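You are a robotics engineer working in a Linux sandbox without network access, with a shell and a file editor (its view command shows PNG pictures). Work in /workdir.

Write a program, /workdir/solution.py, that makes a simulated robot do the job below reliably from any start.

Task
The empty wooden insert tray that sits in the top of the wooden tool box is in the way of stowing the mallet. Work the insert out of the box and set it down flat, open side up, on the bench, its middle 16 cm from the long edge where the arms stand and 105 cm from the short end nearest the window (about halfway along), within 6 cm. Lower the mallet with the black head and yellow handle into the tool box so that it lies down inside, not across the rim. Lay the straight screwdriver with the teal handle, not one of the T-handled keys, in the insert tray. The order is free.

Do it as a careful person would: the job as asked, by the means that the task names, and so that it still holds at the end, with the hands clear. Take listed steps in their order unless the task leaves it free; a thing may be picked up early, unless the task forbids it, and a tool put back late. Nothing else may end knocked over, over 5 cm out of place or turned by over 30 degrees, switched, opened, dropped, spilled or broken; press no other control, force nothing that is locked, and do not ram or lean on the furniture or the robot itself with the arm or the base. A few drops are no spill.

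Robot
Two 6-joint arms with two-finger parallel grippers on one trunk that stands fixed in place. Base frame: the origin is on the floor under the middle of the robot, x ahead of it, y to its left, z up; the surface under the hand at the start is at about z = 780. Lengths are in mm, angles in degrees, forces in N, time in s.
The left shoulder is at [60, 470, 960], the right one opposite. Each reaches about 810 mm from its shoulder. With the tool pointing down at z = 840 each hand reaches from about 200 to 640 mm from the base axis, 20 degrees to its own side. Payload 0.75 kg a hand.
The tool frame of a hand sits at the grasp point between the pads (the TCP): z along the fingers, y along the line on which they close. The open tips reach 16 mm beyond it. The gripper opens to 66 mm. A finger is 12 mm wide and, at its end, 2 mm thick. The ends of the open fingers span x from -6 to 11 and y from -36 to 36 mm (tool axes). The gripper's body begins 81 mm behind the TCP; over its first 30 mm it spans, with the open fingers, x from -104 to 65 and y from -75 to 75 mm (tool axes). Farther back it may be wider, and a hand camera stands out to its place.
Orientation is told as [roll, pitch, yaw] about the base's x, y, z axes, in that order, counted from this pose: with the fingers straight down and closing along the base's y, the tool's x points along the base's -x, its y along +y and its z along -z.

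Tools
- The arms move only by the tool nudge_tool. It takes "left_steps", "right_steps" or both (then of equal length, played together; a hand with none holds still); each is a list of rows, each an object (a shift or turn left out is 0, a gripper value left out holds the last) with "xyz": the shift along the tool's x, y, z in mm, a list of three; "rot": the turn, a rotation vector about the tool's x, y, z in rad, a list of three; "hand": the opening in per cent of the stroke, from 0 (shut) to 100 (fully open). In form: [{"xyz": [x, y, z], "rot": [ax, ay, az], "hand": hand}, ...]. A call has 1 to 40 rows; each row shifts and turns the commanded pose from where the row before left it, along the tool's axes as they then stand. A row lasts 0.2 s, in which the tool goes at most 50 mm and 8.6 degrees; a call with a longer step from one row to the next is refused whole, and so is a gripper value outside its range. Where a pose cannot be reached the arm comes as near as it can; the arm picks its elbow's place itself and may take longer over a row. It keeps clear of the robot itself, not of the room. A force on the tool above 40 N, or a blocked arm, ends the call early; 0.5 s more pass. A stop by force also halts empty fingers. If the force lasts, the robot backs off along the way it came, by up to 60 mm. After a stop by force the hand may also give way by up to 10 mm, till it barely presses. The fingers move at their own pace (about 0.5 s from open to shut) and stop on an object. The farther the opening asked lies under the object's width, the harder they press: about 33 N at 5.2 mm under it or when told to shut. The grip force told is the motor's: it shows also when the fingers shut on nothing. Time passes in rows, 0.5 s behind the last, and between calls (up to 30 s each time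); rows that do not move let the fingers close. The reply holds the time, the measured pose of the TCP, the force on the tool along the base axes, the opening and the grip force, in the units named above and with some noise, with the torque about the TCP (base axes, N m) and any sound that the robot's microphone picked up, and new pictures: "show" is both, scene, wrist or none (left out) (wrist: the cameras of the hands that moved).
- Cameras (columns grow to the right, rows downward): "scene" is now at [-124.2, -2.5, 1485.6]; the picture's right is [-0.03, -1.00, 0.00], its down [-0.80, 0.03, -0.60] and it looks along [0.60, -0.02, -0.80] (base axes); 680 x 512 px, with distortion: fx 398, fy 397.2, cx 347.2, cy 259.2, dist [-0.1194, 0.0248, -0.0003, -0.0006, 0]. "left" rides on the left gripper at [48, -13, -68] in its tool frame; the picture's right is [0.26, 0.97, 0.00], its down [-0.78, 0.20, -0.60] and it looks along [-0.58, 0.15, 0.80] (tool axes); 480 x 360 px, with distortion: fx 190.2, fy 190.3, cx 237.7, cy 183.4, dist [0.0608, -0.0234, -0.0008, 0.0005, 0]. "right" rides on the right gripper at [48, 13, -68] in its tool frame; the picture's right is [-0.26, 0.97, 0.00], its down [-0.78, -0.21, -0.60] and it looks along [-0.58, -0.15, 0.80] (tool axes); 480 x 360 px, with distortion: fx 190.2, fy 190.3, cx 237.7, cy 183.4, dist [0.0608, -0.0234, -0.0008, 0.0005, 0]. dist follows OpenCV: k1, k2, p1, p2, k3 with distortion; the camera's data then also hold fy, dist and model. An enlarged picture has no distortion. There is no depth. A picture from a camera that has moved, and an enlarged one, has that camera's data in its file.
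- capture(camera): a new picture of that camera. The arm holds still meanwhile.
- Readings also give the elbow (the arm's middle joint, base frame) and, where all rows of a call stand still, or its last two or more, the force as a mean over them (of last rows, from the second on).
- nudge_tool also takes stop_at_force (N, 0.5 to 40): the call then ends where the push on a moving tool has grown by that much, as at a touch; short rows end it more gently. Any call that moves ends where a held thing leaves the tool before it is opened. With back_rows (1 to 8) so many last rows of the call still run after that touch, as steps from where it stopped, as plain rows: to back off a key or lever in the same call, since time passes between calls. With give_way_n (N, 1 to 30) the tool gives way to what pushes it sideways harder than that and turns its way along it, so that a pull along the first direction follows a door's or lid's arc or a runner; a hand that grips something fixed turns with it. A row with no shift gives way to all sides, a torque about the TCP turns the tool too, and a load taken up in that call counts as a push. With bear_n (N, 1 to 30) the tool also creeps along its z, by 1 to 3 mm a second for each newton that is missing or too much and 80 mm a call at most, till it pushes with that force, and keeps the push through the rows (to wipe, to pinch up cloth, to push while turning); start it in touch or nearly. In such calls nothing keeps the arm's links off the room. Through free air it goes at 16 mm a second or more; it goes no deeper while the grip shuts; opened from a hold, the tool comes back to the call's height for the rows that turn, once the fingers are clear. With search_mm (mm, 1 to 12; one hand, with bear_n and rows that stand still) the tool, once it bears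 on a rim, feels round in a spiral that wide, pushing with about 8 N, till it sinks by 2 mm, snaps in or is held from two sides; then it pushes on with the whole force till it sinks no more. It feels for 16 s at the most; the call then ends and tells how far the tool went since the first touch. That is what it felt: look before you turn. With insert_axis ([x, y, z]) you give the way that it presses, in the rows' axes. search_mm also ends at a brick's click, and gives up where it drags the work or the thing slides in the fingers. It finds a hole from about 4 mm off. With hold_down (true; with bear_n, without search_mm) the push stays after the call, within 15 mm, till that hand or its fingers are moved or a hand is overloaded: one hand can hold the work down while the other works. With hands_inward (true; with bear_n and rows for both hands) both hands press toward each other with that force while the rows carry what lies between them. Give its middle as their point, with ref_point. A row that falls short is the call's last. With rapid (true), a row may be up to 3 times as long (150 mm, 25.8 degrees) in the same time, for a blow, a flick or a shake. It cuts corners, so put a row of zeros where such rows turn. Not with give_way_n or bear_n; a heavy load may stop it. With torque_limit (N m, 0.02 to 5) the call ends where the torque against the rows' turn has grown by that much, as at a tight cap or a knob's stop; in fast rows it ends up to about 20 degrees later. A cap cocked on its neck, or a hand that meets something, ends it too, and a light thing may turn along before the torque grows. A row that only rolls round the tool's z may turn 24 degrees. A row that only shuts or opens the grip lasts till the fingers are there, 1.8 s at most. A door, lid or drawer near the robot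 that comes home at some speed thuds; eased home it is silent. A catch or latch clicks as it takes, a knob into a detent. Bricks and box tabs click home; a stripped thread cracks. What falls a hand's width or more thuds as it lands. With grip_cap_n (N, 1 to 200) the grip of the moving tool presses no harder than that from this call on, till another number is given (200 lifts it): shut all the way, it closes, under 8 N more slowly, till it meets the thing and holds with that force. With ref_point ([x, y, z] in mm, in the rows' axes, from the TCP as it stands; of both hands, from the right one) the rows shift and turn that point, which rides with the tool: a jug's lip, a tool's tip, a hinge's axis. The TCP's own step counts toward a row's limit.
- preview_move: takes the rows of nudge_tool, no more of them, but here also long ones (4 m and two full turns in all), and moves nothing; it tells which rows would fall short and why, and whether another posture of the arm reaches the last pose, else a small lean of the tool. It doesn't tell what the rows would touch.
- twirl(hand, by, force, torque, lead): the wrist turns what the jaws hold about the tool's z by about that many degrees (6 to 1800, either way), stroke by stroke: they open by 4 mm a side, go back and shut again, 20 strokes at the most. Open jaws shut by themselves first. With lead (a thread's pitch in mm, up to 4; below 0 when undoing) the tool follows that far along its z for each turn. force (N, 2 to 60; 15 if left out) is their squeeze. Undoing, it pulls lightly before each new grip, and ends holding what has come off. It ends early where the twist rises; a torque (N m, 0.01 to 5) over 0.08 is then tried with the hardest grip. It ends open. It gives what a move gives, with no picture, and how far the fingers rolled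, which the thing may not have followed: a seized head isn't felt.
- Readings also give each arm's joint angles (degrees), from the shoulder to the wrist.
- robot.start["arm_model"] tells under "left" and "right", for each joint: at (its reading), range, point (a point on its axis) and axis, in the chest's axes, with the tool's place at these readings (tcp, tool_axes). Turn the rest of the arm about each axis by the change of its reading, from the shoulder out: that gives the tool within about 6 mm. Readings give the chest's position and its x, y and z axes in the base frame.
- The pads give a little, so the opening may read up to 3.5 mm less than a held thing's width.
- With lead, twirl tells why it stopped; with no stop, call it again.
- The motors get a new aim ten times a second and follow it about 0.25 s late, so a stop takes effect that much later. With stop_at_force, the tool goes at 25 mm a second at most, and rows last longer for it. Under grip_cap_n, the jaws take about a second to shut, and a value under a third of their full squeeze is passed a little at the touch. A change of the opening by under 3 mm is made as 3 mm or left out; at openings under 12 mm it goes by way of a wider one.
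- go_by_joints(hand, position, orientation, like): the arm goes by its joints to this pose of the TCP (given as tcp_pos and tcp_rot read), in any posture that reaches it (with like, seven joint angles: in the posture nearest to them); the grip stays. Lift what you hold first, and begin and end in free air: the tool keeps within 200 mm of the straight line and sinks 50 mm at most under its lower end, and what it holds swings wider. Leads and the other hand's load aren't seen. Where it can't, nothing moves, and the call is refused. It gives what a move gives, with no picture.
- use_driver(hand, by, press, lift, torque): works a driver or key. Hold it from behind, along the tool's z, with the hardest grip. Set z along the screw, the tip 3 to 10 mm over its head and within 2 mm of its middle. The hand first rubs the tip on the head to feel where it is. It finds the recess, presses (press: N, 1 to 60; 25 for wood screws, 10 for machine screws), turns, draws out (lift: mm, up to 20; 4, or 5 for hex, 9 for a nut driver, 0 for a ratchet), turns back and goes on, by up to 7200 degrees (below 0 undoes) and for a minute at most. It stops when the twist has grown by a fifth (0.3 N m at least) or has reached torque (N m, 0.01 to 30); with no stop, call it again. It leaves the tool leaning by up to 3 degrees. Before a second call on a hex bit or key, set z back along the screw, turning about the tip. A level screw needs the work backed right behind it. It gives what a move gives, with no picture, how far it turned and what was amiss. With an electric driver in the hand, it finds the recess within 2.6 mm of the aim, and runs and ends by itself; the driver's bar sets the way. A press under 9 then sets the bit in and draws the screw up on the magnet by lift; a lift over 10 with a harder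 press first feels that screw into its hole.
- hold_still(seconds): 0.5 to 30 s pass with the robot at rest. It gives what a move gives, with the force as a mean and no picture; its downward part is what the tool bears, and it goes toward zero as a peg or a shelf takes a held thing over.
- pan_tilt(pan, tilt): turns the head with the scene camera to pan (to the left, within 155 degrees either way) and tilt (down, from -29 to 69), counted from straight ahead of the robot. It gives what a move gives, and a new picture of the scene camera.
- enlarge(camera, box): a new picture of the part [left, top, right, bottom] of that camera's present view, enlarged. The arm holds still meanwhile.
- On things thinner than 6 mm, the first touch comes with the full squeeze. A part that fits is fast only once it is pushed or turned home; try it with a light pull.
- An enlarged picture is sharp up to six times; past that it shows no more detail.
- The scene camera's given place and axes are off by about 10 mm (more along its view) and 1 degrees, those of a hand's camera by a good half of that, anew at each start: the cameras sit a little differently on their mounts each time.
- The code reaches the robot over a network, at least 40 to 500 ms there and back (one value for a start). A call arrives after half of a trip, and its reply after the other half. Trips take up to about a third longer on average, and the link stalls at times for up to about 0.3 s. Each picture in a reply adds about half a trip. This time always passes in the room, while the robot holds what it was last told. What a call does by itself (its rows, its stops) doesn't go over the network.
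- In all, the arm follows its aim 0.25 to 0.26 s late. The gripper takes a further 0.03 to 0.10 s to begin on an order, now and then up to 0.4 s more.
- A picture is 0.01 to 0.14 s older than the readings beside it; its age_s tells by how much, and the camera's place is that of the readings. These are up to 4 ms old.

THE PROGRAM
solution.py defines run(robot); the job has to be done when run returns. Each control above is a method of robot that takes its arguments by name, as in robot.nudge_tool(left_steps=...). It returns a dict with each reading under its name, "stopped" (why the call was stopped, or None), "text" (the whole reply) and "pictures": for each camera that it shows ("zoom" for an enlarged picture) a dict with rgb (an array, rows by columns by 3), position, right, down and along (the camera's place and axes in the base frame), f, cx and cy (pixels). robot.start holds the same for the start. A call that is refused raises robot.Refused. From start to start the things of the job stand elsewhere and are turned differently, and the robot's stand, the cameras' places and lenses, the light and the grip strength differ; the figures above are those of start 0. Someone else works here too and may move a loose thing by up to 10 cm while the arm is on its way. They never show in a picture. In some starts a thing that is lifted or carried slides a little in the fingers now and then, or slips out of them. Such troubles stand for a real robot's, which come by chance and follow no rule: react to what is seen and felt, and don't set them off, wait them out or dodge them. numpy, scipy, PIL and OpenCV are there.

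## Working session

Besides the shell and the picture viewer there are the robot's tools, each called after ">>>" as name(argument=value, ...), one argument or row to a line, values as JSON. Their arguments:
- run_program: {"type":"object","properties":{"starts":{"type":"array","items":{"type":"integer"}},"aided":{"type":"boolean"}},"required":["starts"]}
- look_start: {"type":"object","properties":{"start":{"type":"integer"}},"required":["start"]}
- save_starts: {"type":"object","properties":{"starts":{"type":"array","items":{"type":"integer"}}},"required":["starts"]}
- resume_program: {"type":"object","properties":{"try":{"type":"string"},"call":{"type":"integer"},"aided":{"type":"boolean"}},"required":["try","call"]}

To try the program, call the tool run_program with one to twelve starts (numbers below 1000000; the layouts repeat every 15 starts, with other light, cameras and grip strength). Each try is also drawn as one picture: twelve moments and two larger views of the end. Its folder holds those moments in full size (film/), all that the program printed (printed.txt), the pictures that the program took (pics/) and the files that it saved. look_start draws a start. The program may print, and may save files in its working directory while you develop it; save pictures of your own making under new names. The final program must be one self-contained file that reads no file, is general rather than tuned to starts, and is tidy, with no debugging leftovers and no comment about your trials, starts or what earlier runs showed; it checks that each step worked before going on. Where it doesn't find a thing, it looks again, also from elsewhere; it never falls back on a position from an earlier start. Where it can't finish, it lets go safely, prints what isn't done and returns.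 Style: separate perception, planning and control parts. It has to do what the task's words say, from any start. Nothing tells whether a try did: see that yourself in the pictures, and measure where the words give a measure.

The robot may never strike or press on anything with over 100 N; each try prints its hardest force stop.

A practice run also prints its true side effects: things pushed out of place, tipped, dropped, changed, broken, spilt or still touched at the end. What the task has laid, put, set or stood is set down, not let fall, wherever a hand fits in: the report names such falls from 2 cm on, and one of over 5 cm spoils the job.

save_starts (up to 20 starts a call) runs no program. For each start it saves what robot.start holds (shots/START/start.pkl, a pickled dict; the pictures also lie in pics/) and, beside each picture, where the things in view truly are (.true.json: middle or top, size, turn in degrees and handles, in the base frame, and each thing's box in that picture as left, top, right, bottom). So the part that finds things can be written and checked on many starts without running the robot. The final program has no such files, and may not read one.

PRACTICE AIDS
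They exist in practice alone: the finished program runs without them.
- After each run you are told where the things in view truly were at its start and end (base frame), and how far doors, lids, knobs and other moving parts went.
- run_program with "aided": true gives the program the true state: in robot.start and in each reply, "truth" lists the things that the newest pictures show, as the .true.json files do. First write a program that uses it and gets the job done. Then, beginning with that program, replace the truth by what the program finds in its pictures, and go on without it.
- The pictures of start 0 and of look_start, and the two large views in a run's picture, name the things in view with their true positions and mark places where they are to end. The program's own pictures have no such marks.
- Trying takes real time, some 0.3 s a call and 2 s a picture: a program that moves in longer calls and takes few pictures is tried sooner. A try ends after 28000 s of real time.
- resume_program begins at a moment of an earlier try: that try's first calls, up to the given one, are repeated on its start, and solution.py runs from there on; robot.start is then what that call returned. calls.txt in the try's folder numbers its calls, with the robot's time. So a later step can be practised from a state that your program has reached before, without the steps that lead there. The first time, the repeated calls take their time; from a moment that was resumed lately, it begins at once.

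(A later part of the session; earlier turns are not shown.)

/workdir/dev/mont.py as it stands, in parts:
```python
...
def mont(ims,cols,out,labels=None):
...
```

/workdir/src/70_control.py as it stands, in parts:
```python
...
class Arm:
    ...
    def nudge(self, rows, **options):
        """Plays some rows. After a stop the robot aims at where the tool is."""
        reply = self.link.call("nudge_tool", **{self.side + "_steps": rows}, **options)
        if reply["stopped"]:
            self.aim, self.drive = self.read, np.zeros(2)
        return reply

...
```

```bash
cd /workdir && cat dev/mont.py | head -30; cat dev/debug.py | head -80; python - <<'E'
import cv2,numpy as np
d='runs/050_start4008/pics/'
a=cv2.resize(cv2.imread(d+'147_left.png'),(800,600),interpolation=cv2.INTER_CUBIC)
b=cv2.resize(cv2.imread(d+'143_zoom.png'),(797,600))
cv2.imwrite('view/a.png',np.hstack([a,b]))
E
```

```text
import sys,cv2,numpy as np
def mont(ims,cols,out,labels=None):
    h=max(i.shape[0] for i in ims);w=max(i.shape[1] for i in ims)
    rows=(len(ims)+cols-1)//cols
    M=np.zeros((rows*h,cols*w,3),np.uint8)
    for k,i in enumerate(ims):
        i=i.copy()
        if i.ndim==2:i=cv2.cvtColor(i,cv2.COLOR_GRAY2BGR)
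        if labels: cv2.putText(i,str(labels[k]),(5,18),0,0.55,(0,255,255),2)
        M[k//cols*h:k//cols*h+i.shape[0],k%cols*w:k%cols*w+i.shape[1]]=i
    cv2.imwrite(out,M)
if __name__=='__main__':
    out=sys.argv[1];cols=int(sys.argv[2]);fs=sys.argv[3:]
    mont([cv2.imread(f) for f in fs],cols,out,[f[-24:] for f in fs])


# ---- development only
import pickle, time as _time, functools, traceback
np.set_printoptions(precision=1, suppress=True, linewidth=200)
Pose.__repr__ = lambda self: f"{np.round(self.p, 1).tolist()} {np.round(Rotation.from_matrix(self.R).as_euler('xyz', degrees=True), 1).tolist()}"
_LOG = []
_OUT = []
_print = print
def print(*a, **k):
    _OUT.append(' '.join(map(str, a))); _print(*a, **k)
_TRUTH = {}
def _desc(tool):
    z = tool.R[:, 2]
    return f"{tool.p} x{heading(tool.R[:,0]):.0f} t{np.degrees(np.arccos(np.clip(-z[2],-1,1))):.0f}>{heading(-z):.0f}"
def _true(name):
    t = _TRUTH.get({'box': 'wooden tool box', 'tray': 'tool tray', 'mallet': 'rubber mallet', 'screwdriver': 'teal screwdriver'}[name])
    if not t: return None
    c = np.array(t['centre'], float)
    if name == 'box': return c - (7, 0, 89), t['yaw'] + 90, t['tilt']
    if name == 'tray': return c - (0, 0, 14), t['yaw'] + 90, t['tilt']
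    if name == 'mallet': return c + direction(t['yaw']) * 130.5, t['yaw'] + 180, t['tilt']
    return c - direction(t['yaw']) * 42.5, t['yaw'], t['tilt']
def _err(name, pose):
    t = _true(name)
    if t is not None and name == 'mallet':
        c = np.array(_TRUTH['rubber mallet']['centre'], float)
        return f" ERRmid {pose.apply((130.5, 0, 0)) - c + (0, 0, 6.8)} {wrap(pose.yaw - t[1]):.1f} truetilt {t[2]}"
    return '' if t is None else f" ERR {pose.p - t[0]} {wrap(pose.yaw - t[1]):.1f} truetilt {t[2]}"
def _wrap(cls, name, after):
    f = getattr(cls, name)
    @functools.wraps(f)
    def g(self, *a, **k):
        t0 = _time.process_time(); r = f(self, *a, **k); dt = _time.process_time() - t0
        m = after(self, r, *a, **k)
        if m: _OUT.append(' '.join((f"[{len(_LOG)}] {m}" + (f" ({dt:.0f}s)" if dt > 2 else '')).split()))
        return r
    setattr(cls, name, g)
def _call(self, r, control, **k):
    _LOG.append((control, k, r))
    for t in r.get('truth', []) or []:
        if 'centre' in t: _TRUTH[t['name']] = t
    if r.get('stopped'): return 'STOP ' + r['stopped'][:110].replace('stopped in ', '').replace('the force on the tool ', '').replace('by as much as was asked; the commanded pose now', '')
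_wrap(Link, 'call', _call)
def _armstate(a, t): 
    return f"{a.side[0]} {_desc(t)} off {a.tool.p - t.p} {a.tool.gap(t)[1]:.1f} lead {a.aim.p - a.read.p} F {np.round(a.link.reply[a.side + '_force'])} w {a.opening}"
_wrap(Arm, 'move', lambda s, r, poses, *a, **k: f"move{len(poses)} " + _armstate(s, poses[-1]))
_wrap(Arm, 'feel', lambda s, r, t, *a, **k: f"feel {r:.1f} " + _armstate(s, t))
_wrap(Arm, 'set_jaws', lambda s, r, o: f"jaws {o} -> {s.opening} F {np.round(s.link.reply[s.side + '_force'])} grip {s.link.reply[s.side + '_grasp_force']} dz {s.model.offset[2]:.1f}" if o == 0 else None)
_wrap(Observer, 'locate', lambda s, r, name, v, *a: f"locate {name} {r} " + (f"{s.scene.poses[name].p} {s.scene.poses[name].yaw:.1f}" + _err(name, s.scene.poses[name]) if name in s.scene.poses else '') if name != 'box' or not r or len(_LOG) < 18 else None)
_wrap(Observer, 'locate_by_hand', lambda s, r, name, side, reply: f"byhand {name} {r} {s.models[side].offset} {Pose(R=s.models[side].twist).six()[3:]} " + (f"{s.scene.poses[name].p} {s.scene.poses[name].yaw:.1f}" + _err(name, s.scene.poses[name]) if name in s.scene.poses else '') if name == 'mallet' else None)
_wrap(Observer, 'calibrate_hand', lambda s, r, side, *a, **k: f"hand {side[0]} {s.models[side].offset} {Pose(R=s.models[side].twist).six()[3:]}" if r else None)
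_wrap(Observer, 'calibrate', lambda s, r, *a: f"calibrate {r} {s.head_error.six()}")
_wrap(Observer, 'held_tray', lambda s, r, v, tool, held: f"held tray {(held.inverse() @ r).six()} tilt {(tool @ r).tilt:.1f}" + _err('tray', tool @ r))
_wrap(Observer, 'held_tool', lambda s, r, name, v, tool, held: f"held {name} {r[0].inverse().p} d {(held.inverse() @ r[0]).six()[3:]} hand {(tool.inverse() @ r[1]).six()} tilt {(r[1] @ r[0]).tilt:.1f}" + _err(name, r[1] @ r[0]))
_wrap(Arm, 'touch_down', lambda s, r: f"touch {s.tool.p} F {np.round(s.link.reply[s.side + '_force'])}")
_wrap(Planner, 'best_pick', lambda s, r, e, *a, **k: f"pick {s.model.side[0]} {e.name}_{'pick' if e.places else 'pull'} {r[1]:.2f} {_desc(r[0].tool)}" if r[0] else None)
_wrap(Planner, 'route', lambda s, r, a, b, o, name=None, held=None: f"route {name} {[np.round(p.p).astype(int).tolist() for p in r] if r else r}" if name else None)
_wrap(Planner, 'viewpoint', lambda s, r, *a: f"viewpoint {s.model.side[0]} {r[1]:.0f}")
_wrap(Job, 'survey', lambda s, r: f"bench {s.scene.bench} goal {s.scene.tray_goal}")
_VIEWS = []
def _snap(self, name):
    f = getattr(Observer, name)
    def g(self, thing, views, *a):
        _VIEWS.append((len(_LOG), name, thing, [dict(rgb=v.rgb, pose=(v.pose.p, v.pose.R), focal=v.focal, centre=v.centre, dist=v.dist, screens=[(b.low, b.high, b.frame.p, b.frame.R) for b in v.screens]) for v in views],
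                       {k: (p.p, p.R) for k, p in self.scene.poses.items()}, [(x.p, x.R) if isinstance(x, Pose) else [(b.low, b.high, b.frame.p, b.frame.R) for b in x] for x in a], {k: _true(k) for k in SHAPES}))
        return f(self, thing, views, *a)
    setattr(Observer, name, g)
_snap(None, 'locate'); _snap(None, 'held_tool')
_fit_mallet = Observer.fit_mallet
def _fm(self, views, held, sigma, pivot=None):
    if pivot: _VIEWS.append((len(_LOG), 'locate', 'mallet', [dict(rgb=v.rgb, pose=(v.pose.p, v.pose.R), focal=v.focal, centre=v.centre, dist=v.dist, screens=[(b.low, b.high, b.frame.p, b.frame.R) for b in v.screens]) for v in views], {k: (p.p, p.R) for k, p in self.scene.poses.items()}, [], {k: _true(k) for k in SHAPES}))
    return _fit_mallet(self, views, held, sigma, pivot)
Observer.fit_mallet = _fm
_run = run
def run(robot):
    _LOG.clear(); _OUT.clear(); _VIEWS.clear(); _TRUTH.clear()
    try: _run(robot)
    except Exception: traceback.print_exc(file=__import__('sys').stdout)
    finally:
```

View /workdir/view/a.png

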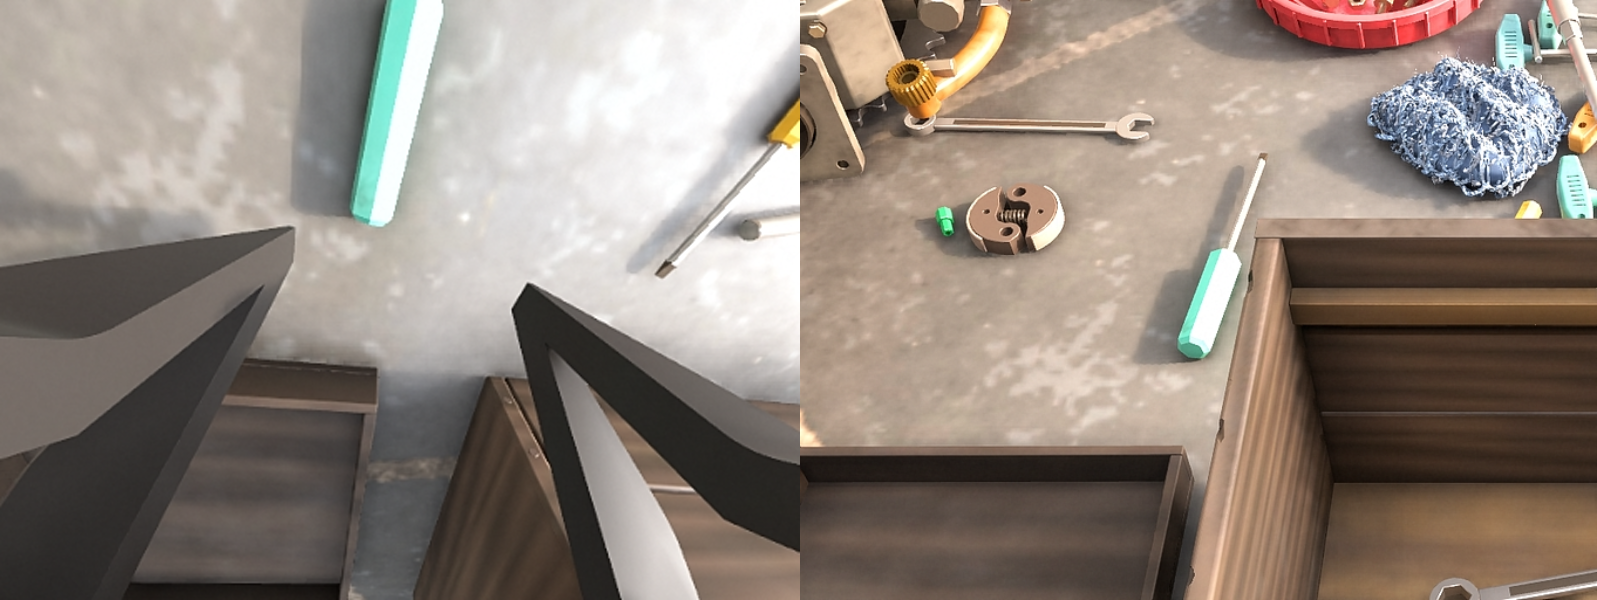

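View /workdir/runs/050_start4006/film.png

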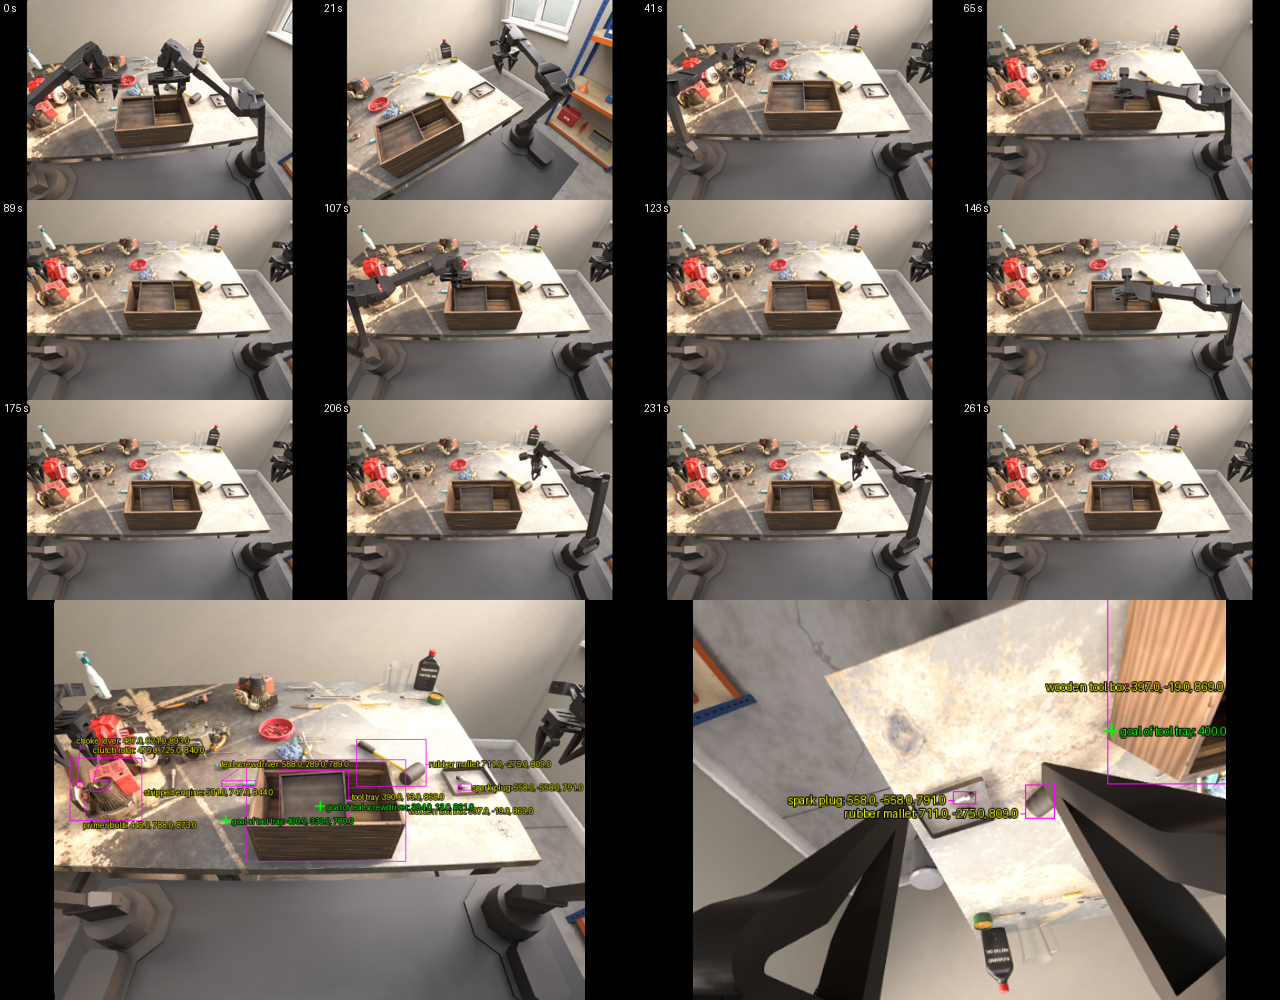

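```bash
cd /workdir && cat src/60_grasps.py
```

```text
# ----------------------------------------------------------------------------
# Planning: how to take each thing and where to put it
# ----------------------------------------------------------------------------

LEAST_EASE = 0.2
FINGER_ROOM = 62.0
CARRY_GAPS = {"tray": 22.0, "mallet": 32.0, "screwdriver": 15.0}
WORK_WIDTH = 1120.0  # the stretch of the bench before the robot over which the hands move
BALANCE = 50.0  # along the mallet's handle
LANE, HANDY_AHEAD = 250.0, 80.0  # the mallet lies handy in a lane along the box's end, a little beyond the box's middle
SIDE_LEANS = (0, -20, 20)
FAR_LEANS = [lean for lean in itertools.product(range(-48, 49, 8), repeat=2) if np.hypot(*lean) < 58]


@dataclass
class Pick:
    """A grip: the jaws come in opened so far from that distance and shut at tool.

    The thing then has the pose held in the tool frame. A thin part does not show in the jaws' opening,
    and the fingertips may feel for the floor only where that is firm.
    """
    tool: Pose
    held: Pose
    opening: float
    distance: float
    cost: float
    thin: bool = False
    firm: bool = True

    @property
    def ready(self):
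        return backed(self.tool, self.distance)


@dataclass
class Place:
    """Poses of the thing: above its place, and at rest."""
    above: Pose
    rest: Pose
    cost: float


def pinching(point, yaw, pitch, roll, opening, floor):
    """A leaning tool with its lowest fingertip on the floor and the middle of its pads on either side of the point."""
    tool = leaning_tool(point, yaw, pitch, roll)
    tool = tool.shifted(UP * (floor - tool.apply(fingertips(opening))[:, 2].min()))
    pinch = tool.apply((PAD_MIDDLE, 0, 0))
    pinch += tool.R[:, 2] * (pinch[2] - point[2]) / -tool.R[2, 2]
    return tool.shifted((point - pinch) * [1, 1, 0])


def tray_picks(scene, offsets=(0,)):
    """Pinches on a wall, so far from its middle, with the tool leaning along that wall."""
    tray = scene.poses["tray"]
    firm = scene.tray_seated or (tray.tilt < 3 and not scene.tray_at_box)
    floor, distance, most_lean = (TRAY_WALL, 55.0, 35) if firm else (TRAY_WALL - 1, 80.0, 50)
    for side, offset, flip, pitch in itertools.product(range(4), offsets, (0, 180), range(-most_lean, most_lean + 1, 5)):
        middle = direction(90 * side) * (TRAY_HALF[side % 2] - TRAY_WALL / 2) + direction(90 * side + 90) * offset
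        tool = pinching(middle + (TRAY_WALL + TRAY_HEIGHT) / 2 * UP, 90 * side + 90 + flip, pitch, 0, 0, floor)
        faces_away = tray.R @ tool.R[:, 0] @ (1, 0, 0) > 0.5
        cost = 0.004 * abs(pitch) + 0.002 * abs(offset) + 0.03 * (side % 2 == 0) + 0.05 * faces_away
        twist = abs(tray.R @ direction(90 * side + 90) @ UP)  # of the tray's weight across the narrow pads
        yield Pick(tray @ tool, tool.inverse(), 40.0, distance, cost + 0.6 * twist ** 2, firm=firm)


def tray_pulls(scene):
    return tray_picks(scene, (0, -25, 25, -45, 45, -60, 60))


def tray_lift(scene):
    """The motion that lifts the tray clear; over the box it ends level and in line with the ledges."""
    box, tray = scene.poses["box"], scene.poses["tray"]
    if not scene.tray_at_box:
        return [Pose(25 * UP + 20 * tray.R[:, 2])]
    local = box.inverse() @ tray
    return [box @ Pose.flat(0, local.p[1], BOX_HEIGHT + 28, 180 * round(local.yaw / 180)) @ tray.inverse()]


def tray_slide(scene):
    """How far the seated tray must slide along the ledges to leave finger room at the end that faces its goal."""
    box = scene.poses["box"]
    toward = np.sign(box.local(scene.tray_goal)[1])
    room = BOX_INNER[1] - TRAY_HALF[1] - toward * box.local(scene.poses["tray"].p)[1]
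    return -toward * max(FINGER_ROOM - room, 0.0) * box.R[:, 1]


def best_shift(scene, name, cost):
    """Of the shifts over the bench that bring a thing up against nothing, the one with the lowest cost."""
    points, walls = scene.poses[name].apply(skin(SHAPES[name], 12)), scene.blocks(name) + STAND_BLOCKS
    shifts = [direction(way) * length for way in range(0, 360, 15) for length in (25, 40, 55, 75, 100)]
    for shift in sorted(shifts + [np.zeros(3)], key=cost):
        gaps = Room.nearest(walls, points + np.linspace(0, 1, 11)[:, None, None] * shift)
        if gaps.min() > min(gaps[0] - 2, 12):
            return shift


def crowding(handle, blocks):
    """How much room the blocks take from fingers that are to grip the screwdriver's handle at that pose."""
    return max(0.0, FINGER_ROOM - 12 - Room.nearest(blocks, handle.apply(skin(DRIVER_BLOCKS[:1], 12))[None])[0])


def tray_aside(scene):
    """The shift that takes the tray away from the screwdriver, and little from its goal."""
    tray, driver = scene.poses["tray"], scene.poses["screwdriver"]
    return best_shift(scene, "tray", lambda shift: crowding(driver, placed(TRAY_BLOCKS, tray.shifted(shift)))
                      + 0.3 * np.linalg.norm(tray.p + shift - scene.tray_goal) + 0.1 * np.linalg.norm(shift))


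def tray_back(scene):
    """The shift that brings the tray nearest to its goal."""
    return best_shift(scene, "tray", lambda shift: np.linalg.norm(scene.poses["tray"].p + shift - scene.tray_goal))


def tray_places(scene):
    """Near the goal, and leaving the fingers room beside a screwdriver that lies close."""
    goal, yaw = scene.tray_goal, scene.bench.yaw
    offsets = [(x, y) for x in (-24, -12, 0, 12, 24) for y in (-24, -12, 0, 12, 24) if np.hypot(x, y) < 36]
    for (x, y), quarter in itertools.product(offsets, range(4)):
        rest = Pose(goal + scene.bench.R @ (x, y, 0), turn(UP, yaw + 90 * quarter))
        cost = (np.hypot(x, y) / 60) ** 2 + 0.1 * abs(wrap(rest.yaw - scene.poses["tray"].yaw)) / 90
        if "screwdriver" in scene.poses and not scene.lies_in("screwdriver", "tray"):
            cost += 0.01 * max(0.0, 60 - TRAY_BLOCKS[0].placed(rest).distance(scene.poses["screwdriver"].p))
        yield Place(rest.shifted(60 * UP), rest, cost)


def mallet_pinches(scene, alongs, skews, leans, opening):
    """Pinches on the mallet's handle that keep the fingers off its head; they lean from the handle, however that slopes."""
    mallet, flat, fingers = scene.poses["mallet"], lying_mallet(0, 0, 0), skin(finger_blocks(opening), 8)
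    frame = mallet @ Pose(R=turn([1, 0, 0], -mallet_roll(mallet))) @ flat.inverse()
    for along, flip, skew, (pitch, roll) in itertools.product(alongs, (0, 180), skews, leans):
        tool = frame @ pinching(flat.apply((along, 0, 0)), flip + skew, pitch, roll, opening, BENCH_Z)
        x, y, z = mallet.local(tool.apply(fingers)).T
        gap = np.maximum(np.hypot(x, z) - HEAD_RADIUS, np.abs(y) - HEAD_HALF).min()
        if gap > 2:
            cost = 0.003 * abs(pitch) + 0.00008 * roll ** 2 + 0.008 * abs(skew) + 0.03 * max(0.0, 7 - gap)
            yield along, Pick(tool, tool.inverse() @ mallet, opening, 70.0, cost, firm=not aslant(mallet))


def mallet_picks(scene):
    """Grips near the mallet's balance point that fit into the box; more of them for one that has fallen among other things."""
    pitches = range(-35, 36, 5)
    pinches = list(mallet_pinches(scene, BALANCE + np.array([0, 3, 7, 13]), (0,), itertools.product(pitches, (0,)), 62.0))
    if "mallet" in scene.fallen:
        pinches += mallet_pinches(scene, BALANCE + np.array([9, 18, 28]), (0,), itertools.product(pitches, SIDE_LEANS), 42.0)
    return [replace(pick, cost=pick.cost + 0.0035 * (along - BALANCE) ** 2) for along, pick in pinches]


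def mallet_slide(scene):
    """The shift that brings the mallet nearest to lying handy, keeping it clear and within a lane along the box's end."""
    box, mallet = scene.poses["box"], scene.poses["mallet"]
    grip, points = mallet.apply((BALANCE, 0, 0)), mallet.apply(skin(MALLET_BLOCKS, 25))
    side = np.sign(box.local(grip)[1])
    full = (box.apply((HANDY_AHEAD, side * (BOX_HALF[1] + LANE / 2), 0)) - grip) * [1, 1, 0]
    full[0] = min(0.0, max(full[0], STAND_FRONT + 40 - points[:, 0].min()))
    shifts = [full * (x, y, 0) for x, y in itertools.product(np.linspace(0, 1, 9), repeat=2)]
    for shift in sorted(shifts, key=lambda shift: np.linalg.norm(full - shift)):
        way = points + np.linspace(0, 1, 20)[:, None, None] * shift
        gaps, out = Room.nearest(scene.blocks("mallet"), way), (side * box.local(way)[..., 1]).max(axis=1)
        if gaps.min() > min(gaps[0] - 4, 25) and out[-1] <= max(out[0] + 4, BOX_HALF[1] + LANE):
            return shift
    return np.zeros(3)


def mallet_pulls(scene):
    """Grips for drawing the mallet over the bench. As it is not lifted, they may lean far and lie anywhere on the handle."""
    for along, pick in mallet_pinches(scene, BALANCE + np.array([4, 14, 30, 100, 170]), (0, -12, 12, -25, 25), FAR_LEANS, 44.0):
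        yield replace(pick, cost=pick.cost + 0.002 * (along - BALANCE))


def mallet_places(scene):
    """Lengthwise in the box; where the reach is short the head dips in first. One that has fallen may have to stay rolled."""
    box, rolls = scene.poses["box"], {0.0}
    if "mallet" in scene.fallen:
        rolls = {roll * (abs(roll) > 12) for roll in mallet_roll(scene.poses["mallet"]) + np.array(SIDE_LEANS)}
    middle = (CAP[1] - HEAD_RADIUS) / 2
    for end, shift, across, dip, skew, roll in itertools.product(
            (90, -90), (0, 8, -8), (0, -10), (0, 10, 20, 30), (0, -6, 6), rolls):
        head = direction(end) * shift + (across, 0, 0) - direction(end + skew) * middle
        rest = box @ lying_mallet(head[0], head[1], end + skew, BOX_FLOOR, roll)
        above = Pose(rest.p + (BOX_HEIGHT - BOX_FLOOR + 25) * UP, turn(direction(rest.yaw - 90), dip + MALLET_DROOP) @ rest.R)
        yield Place(above, rest, 0.004 * (abs(shift) + abs(across) + dip + 2 * abs(skew)) + 0.001 * abs(roll))


def driver_pinches(scene, alongs, skews, leans):
    """Pinches on the screwdriver; jaws that come in askew turn it as they shut."""
    driver = scene.poses["screwdriver"]
    for along, flip, skew, (pitch, roll) in itertools.product(alongs, (0, 180), skews, leans):
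        point, on_blade = driver.apply((along, 0, 0)), along > HANDLE[1]
        opening = 22.0 if on_blade else 46.0 if roll == 0 else 36.0
        tool = pinching(point, driver.yaw + flip + skew, pitch, roll, opening, driver.p[2] - HANDLE[2])
        turned = Pose(point - direction(driver.yaw + skew) * along, turn(UP, driver.yaw + skew))
        cost = 0.003 * abs(pitch) + 0.0009 * roll ** 2 + 0.00025 * skew ** 2 + 0.004 * abs(along - 6)
        yield Pick(tool, tool.inverse() @ turned, opening, 60.0, cost, on_blade)


def driver_picks(scene):
    leans = list(itertools.product(range(-40, 41, 10), (0, -10, 10, -18, 18)))
    return driver_pinches(scene, (6, -18, 22), (0, -15, 15, -30, 30), leans)


def driver_slide(scene):
    """The shift that brings the screwdriver near the tray and yet leaves it free."""
    driver, blocks = scene.poses["screwdriver"], scene.blocks("screwdriver")
    return best_shift(scene, "screwdriver", lambda shift: crowding(driver.shifted(shift), blocks)
                      + 0.2 * np.linalg.norm(driver.p + shift - scene.tray_goal) + 0.1 * np.linalg.norm(shift))


def driver_pulls(scene):
    """Grips for drawing the screwdriver over the bench, also by its blade."""
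    leans = list(itertools.product(range(-56, 57, 8), (0, -10, 10, -20, 20)))
    return driver_pinches(scene, (-22, 22, 65, 100), (0, -20, 20), leans)


def driver_places(scene):
    tray = scene.poses["tray"]
    middle = (BLADE[1] + HANDLE[0]) / 2
    for yaw, shift in itertools.product(range(0, 360, 15), (0, 15, -15)):
        origin = direction(yaw) * (shift - middle)
        rest = tray @ lying_driver(origin[0], origin[1], yaw, TRAY_WALL)
        yield Place(rest.shifted(40 * UP), rest, 0.003 * abs(shift) + 0.001 * abs(wrap(yaw - 45, 90)))


@dataclass
class Errand:
    """A way to move a thing, by functions of the scene: the grips, the motions that follow, and the places, if it is lifted."""
    name: str
    picks: Callable
    motions: Callable
    places: Callable = None


def lifting(height):
    return lambda scene: [Pose(height * UP)]


def sliding(shift_for):
    return lambda scene: [Pose(shift_for(scene))]


PLACE_TRAY = Errand("tray", tray_picks, tray_lift, tray_places)
SLIDE_TRAY = Errand("tray", tray_pulls, sliding(tray_slide))
DRAW_TRAY_ASIDE = Errand("tray", tray_pulls, sliding(tray_aside))
DRAW_TRAY_BACK = Errand("tray", tray_pulls, sliding(tray_back))
STOW_MALLET = Errand("mallet", mallet_picks, lifting(40.0), mallet_places)
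DRAW_MALLET = Errand("mallet", mallet_pulls, sliding(mallet_slide))
LAY_DRIVER = Errand("screwdriver", driver_picks, lifting(46.0), driver_places)
DRAW_DRIVER = Errand("screwdriver", driver_pulls, sliding(driver_slide))


class Chances:
    """Points over the bench, each weighted by the chance that a missing thing lies there."""

    def __init__(self, scene, name, head, shoulders):
        self.blocks, self.hints = scene.blocks(name), []
        points = np.array([(x, y, BENCH_Z + 20) for x in range(220, 820, 30) for y in range(-600, 600, 30)], float)
        self.points = points[np.min([np.linalg.norm(points - shoulder, axis=1) for shoulder in shoulders], axis=0) < 740]
        unseen = ~head.shows(self.points, self.blocks) & ~np.array([scene.holds("box", point, 25) for point in self.points])
        self.weights = 0.15 + 0.6 * unseen

    def hint(self, point, spread, weight):
        """Adds weight around a point, unless that has been done before."""
        if all(np.linalg.norm(point - hint) > 40 for hint in self.hints):
            self.hints.append(point)
            cloud = (*point[:2], BENCH_Z + 20) + np.random.default_rng(0).normal(0, (spread, spread, 0), (80, 3))
            self.points, self.weights = np.concatenate([self.points, cloud]), np.r_[self.weights, np.full(80, weight / 80)]

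    def rule_out(self, view):
        self.weights = self.weights * (1 - 0.85 * view.clarity(self.points, self.blocks))


class Planner:
    """Chooses grips, places, viewpoints and routes for one arm."""

    def __init__(self, model, scene):
        self.model, self.scene = model, scene

    def surroundings(self, name, at):
        """Splits what surrounds a thing at a place into walls, and surfaces that it may rest on."""
        walls, close = list(STAND_BLOCKS), [BENCH_BLOCK]
        for other, pose in self.scene.others(name).items():
            blocks = placed(SHAPES[other], pose)
            if (name, other) == ("tray", "box") and pose.local(at.p)[2] > BOX_HEIGHT - 10:
                close, blocks = close + blocks, []
            elif other in ("box", "tray") and self.scene.holds(other, at.p):
                close.append(blocks.pop(0))
            walls += blocks
        return walls, close

    @staticmethod
    def load(name, held):
        return held.apply(skin(SHAPES[name], 25))

    def pick_ease(self, errand, pick, way, wanted):
        name, lifts = errand.name, errand.places is not None
        walls, close = self.surroundings(name, self.scene.poses[name])
        thing = placed(SHAPES[name], self.scene.poses[name])
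        inside = [block for other in self.scene.contents(name) for block in placed(SHAPES[other], self.scene.poses[other])]
        ease = Room(self.model, walls + inside, close + thing, pick.opening).ease([pick.ready, pick.tool], wanted)
        if ease <= wanted:
            return ease
        ample_reach = LIFTING_REACH if lifts and name == "mallet" else AMPLE_REACH
        room = Room(self.model, walls, close, pick.opening, ample_reach=ample_reach)
        return min(ease, room.ease([pick.tool] + way + ([] if lifts else [backed(way[-1], pick.distance)]), wanted))

    def winding(self, start, goal):
        """The cost of the wrist's roll between two tool poses, which has to go the long way round its end stop."""
        first, last = (self.model.joints(tool.p[None], tool.R[None])[0][0, -1] for tool in (start, goal))
        return 0.002 * max(0.0, abs(last - first) - 130)

    def best_place(self, errand, held, start, limit=np.inf, per_mm=0.0):
        """The cheapest place for a tool that starts at that pose, and its price; lack of room counts toward that."""
        best, load, grip = None, self.load(errand.name, held), held.inverse()
        rooms = {}
        for place in sorted(errand.places(self.scene), key=lambda place: place.cost):
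            cost = place.cost + per_mm * sum(start.gap(place.above @ grip))
            cost += self.winding(start, place.above @ grip) if cost < limit else 0.0
            if cost >= limit:
                continue
            key = tuple(self.scene.holds(case, place.rest.p) for case in ("box", "tray"))
            if key not in rooms:
                rooms[key] = Room(self.model, *self.surroundings(errand.name, place.rest), 40.0, load)
            wanted = max(LEAST_EASE, 1 + cost - limit)
            ease = rooms[key].ease([place.above @ grip, place.rest @ grip], wanted)
            if ease > wanted:
                best, limit = place, cost + 1 - ease
        return best, limit

    def best_pick(self, errand, near=None):
        """The grip that best serves both taking the thing and putting it in one of its places, and its price."""
        options, motions = [], errand.motions(self.scene)
        reach_only = Room(self.model, [])
        for pick in errand.picks(self.scene):
            way = [motion @ pick.tool for motion in motions]
            reach = min(1.0, reach_only.reach(Track([pick.ready, pick.tool] + way, 100.0)).min())
            cost = pick.cost + (0.0 if near is None else 0.002 * sum(near.gap(pick.ready)))
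            if reach > LEAST_EASE:
                options.append((cost + 1 - reach, cost, pick, way))
        best, limit, tried = None, np.inf, 0
        for bound, cost, pick, way in sorted(options, key=lambda option: option[0]):
            if bound >= limit or tried > (15 if best else 60):
                break
            ease = self.pick_ease(errand, pick, way, max(LEAST_EASE, 1 + cost - limit))
            price = cost + 1 - ease
            if ease <= LEAST_EASE or price >= limit:
                continue
            tried += 1
            place, extra = self.best_place(errand, pick.held, way[-1], limit - price) if errand.places else (True, 0.0)
            if place:
                best, limit = pick, price + extra
        return best, limit

    def route(self, start, goal, opening, name=None, held=None):
        """A way between two tool poses, or None; name and held tell what is carried.

        A load is kept low, so that it would not fall far, and the tray stays in line with the box while it is over it.
        """
        walls = STAND_BLOCKS + [BENCH_BLOCK] + self.scene.blocks(name)
        room = Room(self.model, walls, (), opening, held and self.load(name, held))
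        stops = [start, goal]
        if name == "tray" and self.scene.holds("box", (start @ held).p):
            along = self.scene.poses["box"].R[:, 1]
            stops.insert(1, start.shifted(along * (along @ ((goal @ held).p - (start @ held).p))))
        legs = [name and Router(room, a, b, CARRY_GAPS[name]).lowest() for a, b in zip(stops, stops[1:])]
        if all(legs):
            return [start] + [pose for leg in legs for pose in leg[1:]]
        return Router(room, start, goal, 18.0).roomiest(90) or Router(room, start, goal, 8.0).roomiest(150)

    def viewpoint(self, view, points, weights):
        """The tool pose from which the hand's camera, which took that view, sees the points best, and its worth."""
        room, blocks = Room(self.model, STAND_BLOCKS + self.scene.blocks()), self.scene.blocks()
        camera = copy.copy(view)
        camera.screens = [block.grown(4) for block in placed(finger_blocks(STROKE), self.model.camera.inverse())]
        best, most = None, 0.0
        for way, reach, height, spin, pitch in itertools.product(
                range(-60, 61, 15), (300, 400, 480, 550), (200, 280), (-60, 0, 60, 140, -140), (0, 20)):
            position = self.model.shoulder * [1, 1, 0] + direction(way) * reach + (BENCH_Z + height) * UP
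            tool = leaning_tool(position, way + 180, pitch) @ Pose.flat(0, 0, 0, spin)
            if abs(position[1]) > WORK_WIDTH / 2 or room.reach(Track([tool]))[0] < 0.6:
                continue
            camera.pose = tool @ self.model.camera
            worth = weights @ camera.clarity(points, blocks) * (1 - 0.001 * abs(spin))
            if worth > most and room.gap(Track([tool]))[0] > 50:
                best, most = tool, worth
        return best, most
```

```bash
cd /workdir && ls runs/050_start4006/pics/*.png | xargs -n1 basename | tr '\n' ' '; awk '{printf "%s:%s:%s ", $1,$2,$4}' runs/050_start4006/calls.txt | sed 's/nudge_tool/n/g'; cat src/32_cases.py
```

```text
000_left.png 000_right.png 000_scene.png 003_left.png 006_left.png 010_right.png 012_right.png 013_scene.png 014_scene.png 015_scene.png 016_zoom.png 017_zoom.png 018_zoom.png 020_zoom.png 024_left.png 024_scene.png 029_right.png 029_scene.png 048_scene.png 049_zoom.png 050_zoom.png 054_left.png 054_scene.png 065_left.png 065_scene.png 070_scene.png 071_zoom.png 073_zoom.png 077_right.png 077_scene.png 080_right.png 080_scene.png 095_scene.png 096_zoom.png 097_zoom.png 099_scene.png 102_right.png 102_scene.png 106_right.png 106_scene.png 110_left.png 110_scene.png 112_scene.png 115_right.png 115_scene.png 119_right.png 119_scene.png 123_left.png 123_scene.png 1:2.7:n 2:4.0:n 3:4.9:n 4:6.3:n 5:7.3:n 6:10.7:n 7:12.2:n 8:13.2:n 9:15.0:n 10:15.9:n 11:17.3:pan_tilt 12:21.2:pan_tilt 13:26.2:pan_tilt 14:28.4:enlarge 15:30.8:enlarge 16:31.9:enlarge 17:33.0:enlarge 18:36.9:n 19:39.6:n 20:40.6:n 21:46.8:n 22:47.9:n 23:51.7:n 24:52.6:n 25:55.3:n 26:56.2:n 27:57.1:n 28:59.0:n 29:61.1:n 30:62.4:n 31:63.5:n 32:65.4:n 33:66.7:n 34:68.3:n 35:71.2:n 36:72.9:n 37:74.3:n 38:78.8:n 39:80.1:pan_tilt 40:82.3:enlarge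 41:85.0:enlarge 42:89.0:n 43:92.3:n 44:93.3:n 45:95.8:n 46:96.7:n 47:97.7:n 48:99.4:n 49:101.5:n 50:103.4:n 51:104.8:n 52:106.3:n 53:107.5:n 54:109.2:n 55:110.1:n 56:113.5:n 57:114.7:pan_tilt 58:123.2:enlarge 59:125.9:enlarge 60:130.6:n 61:134.3:n 62:135.2:n 63:145.1:n 64:146.0:n 65:156.2:n 66:157.5:n 67:158.4:n 68:159.5:n 69:161.5:n 70:162.8:n 71:164.4:n 72:166.5:n 73:167.8:n 74:169.7:n 75:174.0:n 76:175.2:pan_tilt 77:183.7:enlarge 78:185.6:enlarge 79:187.7:pan_tilt 80:191.3:n 81:194.0:n 82:194.9:n 83:205.6:n 84:207.9:n 85:208.8:n 86:214.9:n 87:216.4:n 88:219.2:n 89:220.1:n 90:223.6:n 91:224.8:pan_tilt 92:227.6:n 93:230.3:n 94:231.3:n 95:243.1:n 96:245.4:n 97:246.4:n 98:252.2:n 99:253.3:n 100:256.0:n 101:257.1:n 102:260.5:n # ----------------------------------------------------------------------------
# Perception: the bench, the box and the tray
# ----------------------------------------------------------------------------

BOX, TRAY = Joinery(BOX_EDGES, 40, BOX_BLOCKS), Joinery(TRAY_EDGES, 30, TRAY_BLOCKS)
BENCH = Joinery(BENCH_SIDES + BENCH_ENDS, 50, BENCH_BLOCKS)
INSIDE_PIECES = edge_pieces(BOX_INSIDE_EDGES, 25)
GROUND = [BENCH_BLOCK, STAND_BLOCKS[0]]
WORK_MIDDLE, WORK_RADIUS = np.array([450.0, 0.0]), 620.0


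def find_rectangles(views, z, half, blocks, middle, radius, yaws, step, count):
    """The likeliest places (x, y, yaw) of a level rectangle whose middle is within radius of the given one."""
    n = int((radius + np.hypot(*half)) / step) + 2
    ticks = np.arange(-n, n + 1) * step
    points = np.dstack([*np.meshgrid(middle[0] + ticks, middle[1] + ticks), np.full((len(ticks),) * 2, z)])
    tensor, cover = np.zeros(points.shape, np.float32), np.zeros(points.shape[:2], np.float32)
    for view in views:
        q = view.pose.local(points)
        uv = view.pixels(q)
        seen = cv2.erode(view.within(view.sight(blocks), q, uv).astype(np.float32), np.ones((3, 3), np.uint8))
        flat = view.sample(view.shade, uv)
        gx, gy = (cv2.Sobel(flat, cv2.CV_32F, *order, scale=0.125) for order in ((1, 0), (0, 1)))
        tensor += np.dstack([(gx * gx).mean(-1), (gx * gy).mean(-1), (gy * gy).mean(-1)]) * seen[..., None]
        cover += seen
    tensor /= np.maximum(cover, 1)[..., None]
    hx, hy = (int(round(h / step)) for h in half)
    found = []
    for yaw in yaws:
        c, s = np.cos(np.radians(yaw)), np.sin(np.radians(yaw))
        across_x, across_y = (tensor @ np.float32(w) for w in ((c * c, 2 * c * s, s * s), (s * s, -2 * c * s, c * c)))
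        lean = (across_x - across_y) / (across_x + across_y + 0.04 ** 2)
        lean = cv2.warpAffine(lean, cv2.getRotationMatrix2D((n, n), float(yaw), 1), lean.shape)
        ends = cv2.dilate(cv2.boxFilter(lean, -1, (1, 2 * hy + 1), normalize=False), np.ones((1, 3), np.uint8))
        sides = cv2.dilate(cv2.boxFilter(-lean, -1, (2 * hx + 1, 1), normalize=False), np.ones((3, 1), np.uint8))
        score = sum(np.roll(ends, k * hx, 1) + np.roll(sides, k * hy, 0) for k in (-1, 1))
        score[np.hypot(*np.meshgrid(ticks, ticks)) > radius] = -np.inf
        for _ in range(count):
            row, column = np.unravel_index(score.argmax(), score.shape)
            found.append((score[row, column], *(middle + turn(UP, yaw)[:2, :2] @ ticks[[column, row]]), yaw))
            score[max(row - 2, 0):row + 3, max(column - 2, 0):column + 3] = -np.inf
    best = []
    for _, x, y, yaw in sorted(found, reverse=True):
        if all(np.hypot(x - u, y - v) > 2.5 * step or abs(wrap(yaw - w, 180)) > 6 for u, v, w in best):
            best.append((x, y, yaw))
    return best[:count]


def edge_clarity(views, edges, pose, others):
    """From 0 to 1, how clearly some edges show, and how much of them."""
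    shown = [(view, pose.apply(visible_pieces(view, edge_pieces(edges, 50), pose, others))) for view in views]
    found = [edge_support(view, pieces) for view, pieces in shown if len(pieces)]
    return sum(map(np.sum, found)) / (sum(map(len, found)) + 8)


def find_bench(views, box, others):
    """The bench's frame, given that its near edge runs between the robot's stand and the box."""
    half = np.array(BENCH_SIZE) / 2
    middle = np.array([half[0] + box.p[0] - BOX_HALF[0], 0.0])
    fits = []
    for x, y, yaw in find_rectangles(views, BENCH_Z, half, others, middle, 600.0, np.arange(-8, 8.1, 1), 8.0, 12):
        corner = Pose.flat(x, y, BENCH_Z, yaw) @ Pose((*-half, 0))
        if corner.local((STAND_FRONT, 0, 0))[0] < 50 and corner.local(box.p)[0] > BOX_HALF[0] - 40:
            pose, _ = fit_shape(views, BENCH, others, corner, (10, 10, 0, 0, 0, 0.7))
            sides, ends = (edge_clarity(views, edges, pose, others) for edges in (BENCH_SIDES, BENCH_ENDS))
            fits.append((pose, np.sqrt(sides * ends)))
    return best_fit(fits, 0.4)


def box_guesses(views):
    rim = np.array(BOX_HALF) - BOX_WALL / 2
    found = find_rectangles(views, BENCH_Z + BOX_HEIGHT, rim, [], WORK_MIDDLE, WORK_RADIUS, np.arange(-90, 90, 3), 6.0, 6)
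    return [Pose.flat(x, y, BENCH_Z, yaw) for x, y, yaw in found]


def tray_guesses(views, others):
    rim = np.array(TRAY_HALF) - TRAY_WALL / 2
    found = find_rectangles(views, BENCH_Z + TRAY_HEIGHT, rim, others, WORK_MIDDLE, WORK_RADIUS, np.arange(-90, 90, 4), 5.0, 8)
    return [Pose.flat(x, y, BENCH_Z, yaw) for x, y, yaw in found]


def seated_tray(box, along):
    return box @ Pose((0, along, LEDGE_TOP))


def find_seated_tray(views, box):
    """Slides the tray along the ledges to where it best explains what shows inside the box; None if it is empty."""
    travel = BOX_INNER[1] - TRAY_HALF[1]
    options = [seated_tray(box, along) for along in np.linspace(-travel, travel, 61)] + [None]
    ends = TRAY.pieces[np.abs(TRAY.pieces[:, 0, 1] - TRAY.pieces[:, -1, 1]) < 1]
    walls = placed(BOX_BLOCKS, box)

    def evidence(tray):
        blocks = walls + (placed(TRAY_BLOCKS, tray) if tray else [])
        total = 0.0
        for view, (pose, pieces) in itertools.product(views, [(box, INSIDE_PIECES)] + ([(tray, ends)] if tray else [])):
            seen = visible_pieces(view, pieces, pose, blocks)
            total += (edge_support(view, pose.apply(seen)) - 0.45).sum() if len(seen) else 0.0
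        return total

    return max(options, key=evidence)


def supports(box):
    """What a falling tray may land on."""
    return placed(BOX_BLOCKS, box) + GROUND


def resting_trays(blocks, fell, count=8000):
    """Positions and turns in which the tray could come to rest on some blocks after a fall from a pose.

    Each is let down at a chance place and leant till it lies as low as it can there.
    """
    rng = np.random.default_rng(0)
    spread = rng.choice([0.15, 0.5, 1.0], (count, 1))
    positions = fell.p + rng.normal(0, (50, 55, 0), (count, 3)) * spread ** [1, 0.5, 1]
    spins = Rotation.from_rotvec((np.radians(fell.yaw) + rng.normal(0, 0.2, (count, 1)) * spread) * UP)
    leans = rng.uniform(-1.7, 1.7, (count, 1)) * rng.choice([0, 1], (count, 1)) * (1, 0, 0)
    hull = np.concatenate([edge_pieces(outline(*TRAY_HALF, 0), 42).reshape(-1, 3), TRAY_CORNERS])
    ticks, sky = np.arange(-400, 401, 2.0), BENCH_Z + BOX_HEIGHT + 10
    grid = np.dstack([*np.meshgrid(fell.p[0] + ticks, fell.p[1] + ticks, indexing="ij"), np.full((len(ticks),) * 2, sky)])
    tops = sky - first_entry(blocks, grid, -UP)

    def let_down(leans):
        turns = (Rotation.from_rotvec(leans) * spins).as_matrix()
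        points = hull @ turns.transpose(0, 2, 1) + positions[:, None]
        x, y = np.clip((points - grid[0, 0])[..., :2] / 2 + 0.5, 0, len(ticks) - 1).astype(int).transpose(2, 0, 1)
        return (tops[x, y] - points[..., 2]).max(axis=1) + TRAY_HEIGHT / 3 * turns[:, 2, 2], turns

    lowest = let_down(leans)[0]
    for index, step in enumerate(np.geomspace(0.1, 0.01, 50)):
        rocked = leans + np.outer(rng.normal(0, step, count), np.eye(3)[index % 2])
        heights = let_down(rocked)[0]
        leans, lowest = np.where((heights < lowest)[:, None], rocked, leans), np.minimum(heights, lowest)
    turns = let_down(leans)[1]
    return positions + np.outer(lowest - TRAY_HEIGHT / 3 * turns[:, 2, 2], UP), turns


def unexplained(view, box):
    """A mask of the pixels that do not lie on an edge of the empty box."""
    mask = np.ones(view.rgb.shape[:2], np.float32)
    lines = view.project(box.apply(visible_pieces(view, BOX.pieces, box, placed(BOX_BLOCKS, box))))
    return cv2.polylines(mask, list(lines.round().astype(np.int32)), False, 0.0, 3)


def fallen_tray_guesses(views, box, others, fell, count=14):
    """Different poses whose edges show best, of a tray that fell from a pose."""
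    positions, turns = resting_trays(supports(box), fell)
    ends, scores = TRAY.pieces[::2, 2:5:2].reshape(-1, 3), 0.0
    for view in views:
        gx, gy = (cv2.Sobel(view.shade, cv2.CV_32F, *order, scale=0.125) for order in ((1, 0), (0, 1)))
        tensor = np.dstack([(gx * gx).mean(-1), (gx * gy).mean(-1), (gy * gy).mean(-1)])
        mask = unexplained(view, box)
        tensor = cv2.GaussianBlur(tensor * mask[..., None], (0, 0), 3.5 * view.focal[0] / max(view.pose.gap(fell)[0], 200.0))
        q = view.pose.local(ends @ turns.transpose(0, 2, 1) + positions[:, None])
        uv = view.pixels(q)
        (tx, ty), uv, q = unit(uv[:, 1::2] - uv[:, ::2] + 1e-6).transpose(2, 0, 1), uv[:, ::2], q[:, ::2]
        xx, xy, yy = view.sample(tensor, uv).transpose(2, 0, 1)
        lean = ((ty * ty - tx * tx) * (xx - yy) - 4 * tx * ty * xy) / (xx + yy + 0.025 ** 2)
        eyes = (view.pose.p - positions)[:, None] @ turns
        seen = first_entry([block.grown(-0.4) for block in TRAY_BLOCKS], eyes, ends[::2] - eyes) >= 1
        scores = scores + ((lean - 0.25) * seen * view.within(view.sight(others), q, uv)).sum(axis=1)
    guesses = []
    for index in np.argsort(-scores)[:400]:
        pose = Pose(positions[index], turns[index])
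        if len(guesses) < count and all(pose.gap(other) @ np.array([1, 2]) > 28 for other in guesses):
            guesses.append(pose)
    return guesses


def tray_evidence(views, tray, box, others):
    """How much speaks for the tray at a pose, by the edges that the box does not account for."""
    if min(block.distance(tray.apply(TRAY.pieces)).min() for block in supports(box)) < -8:
        return -np.inf
    shown = [(view, tray.apply(TRAY.shown(view, tray, others))) for view in views]
    return sum((edge_support(view, pieces) - GOOD_FIT) @ view.sample(unexplained(view, box), view.project(pieces)).mean(axis=1)
               for view, pieces in shown if len(pieces))


def find_fallen_tray(views, box, others, fell, level_poses, known):
    """The best of some level poses and of all in which the tray may lie aslant, or None; known is its former pose, or None."""
    options = [(pose, tray_evidence(views, pose, box, others) + 3) for pose in level_poses]
    for guess in fallen_tray_guesses(views, box, others, fell) + ([known] if known else []):
        pose, _ = fit_shape(views, TRAY, others, guess, (8, 6, 5, 3, 3, 2.5))
        options.append((pose, tray_evidence(views, pose, box, others) - 0.2 * sum(guess.gap(pose))))
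    return best_fit(options, 4.0)
```

```bash
cd /workdir && python - <<'E'
import cv2,numpy as np,sys
sys.path.insert(0,'dev')
from mont import mont
d='runs/050_start4006/pics/'
def crop(n):
    a=cv2.imread(d+n+'.png')
    if 'scene' in n: a=cv2.resize(a[180:360,230:470],(480,360),interpolation=cv2.INTER_CUBIC)
    return np.clip(255*(a/255.)**0.7,0,255).astype(np.uint8)
ns=['054_left','065_left','065_scene','070_scene','077_right','080_right','095_scene','102_right','106_right']
mont([crop(n) for n in ns],3,'view/a.png',ns)
E
```

```text
(no output)
```

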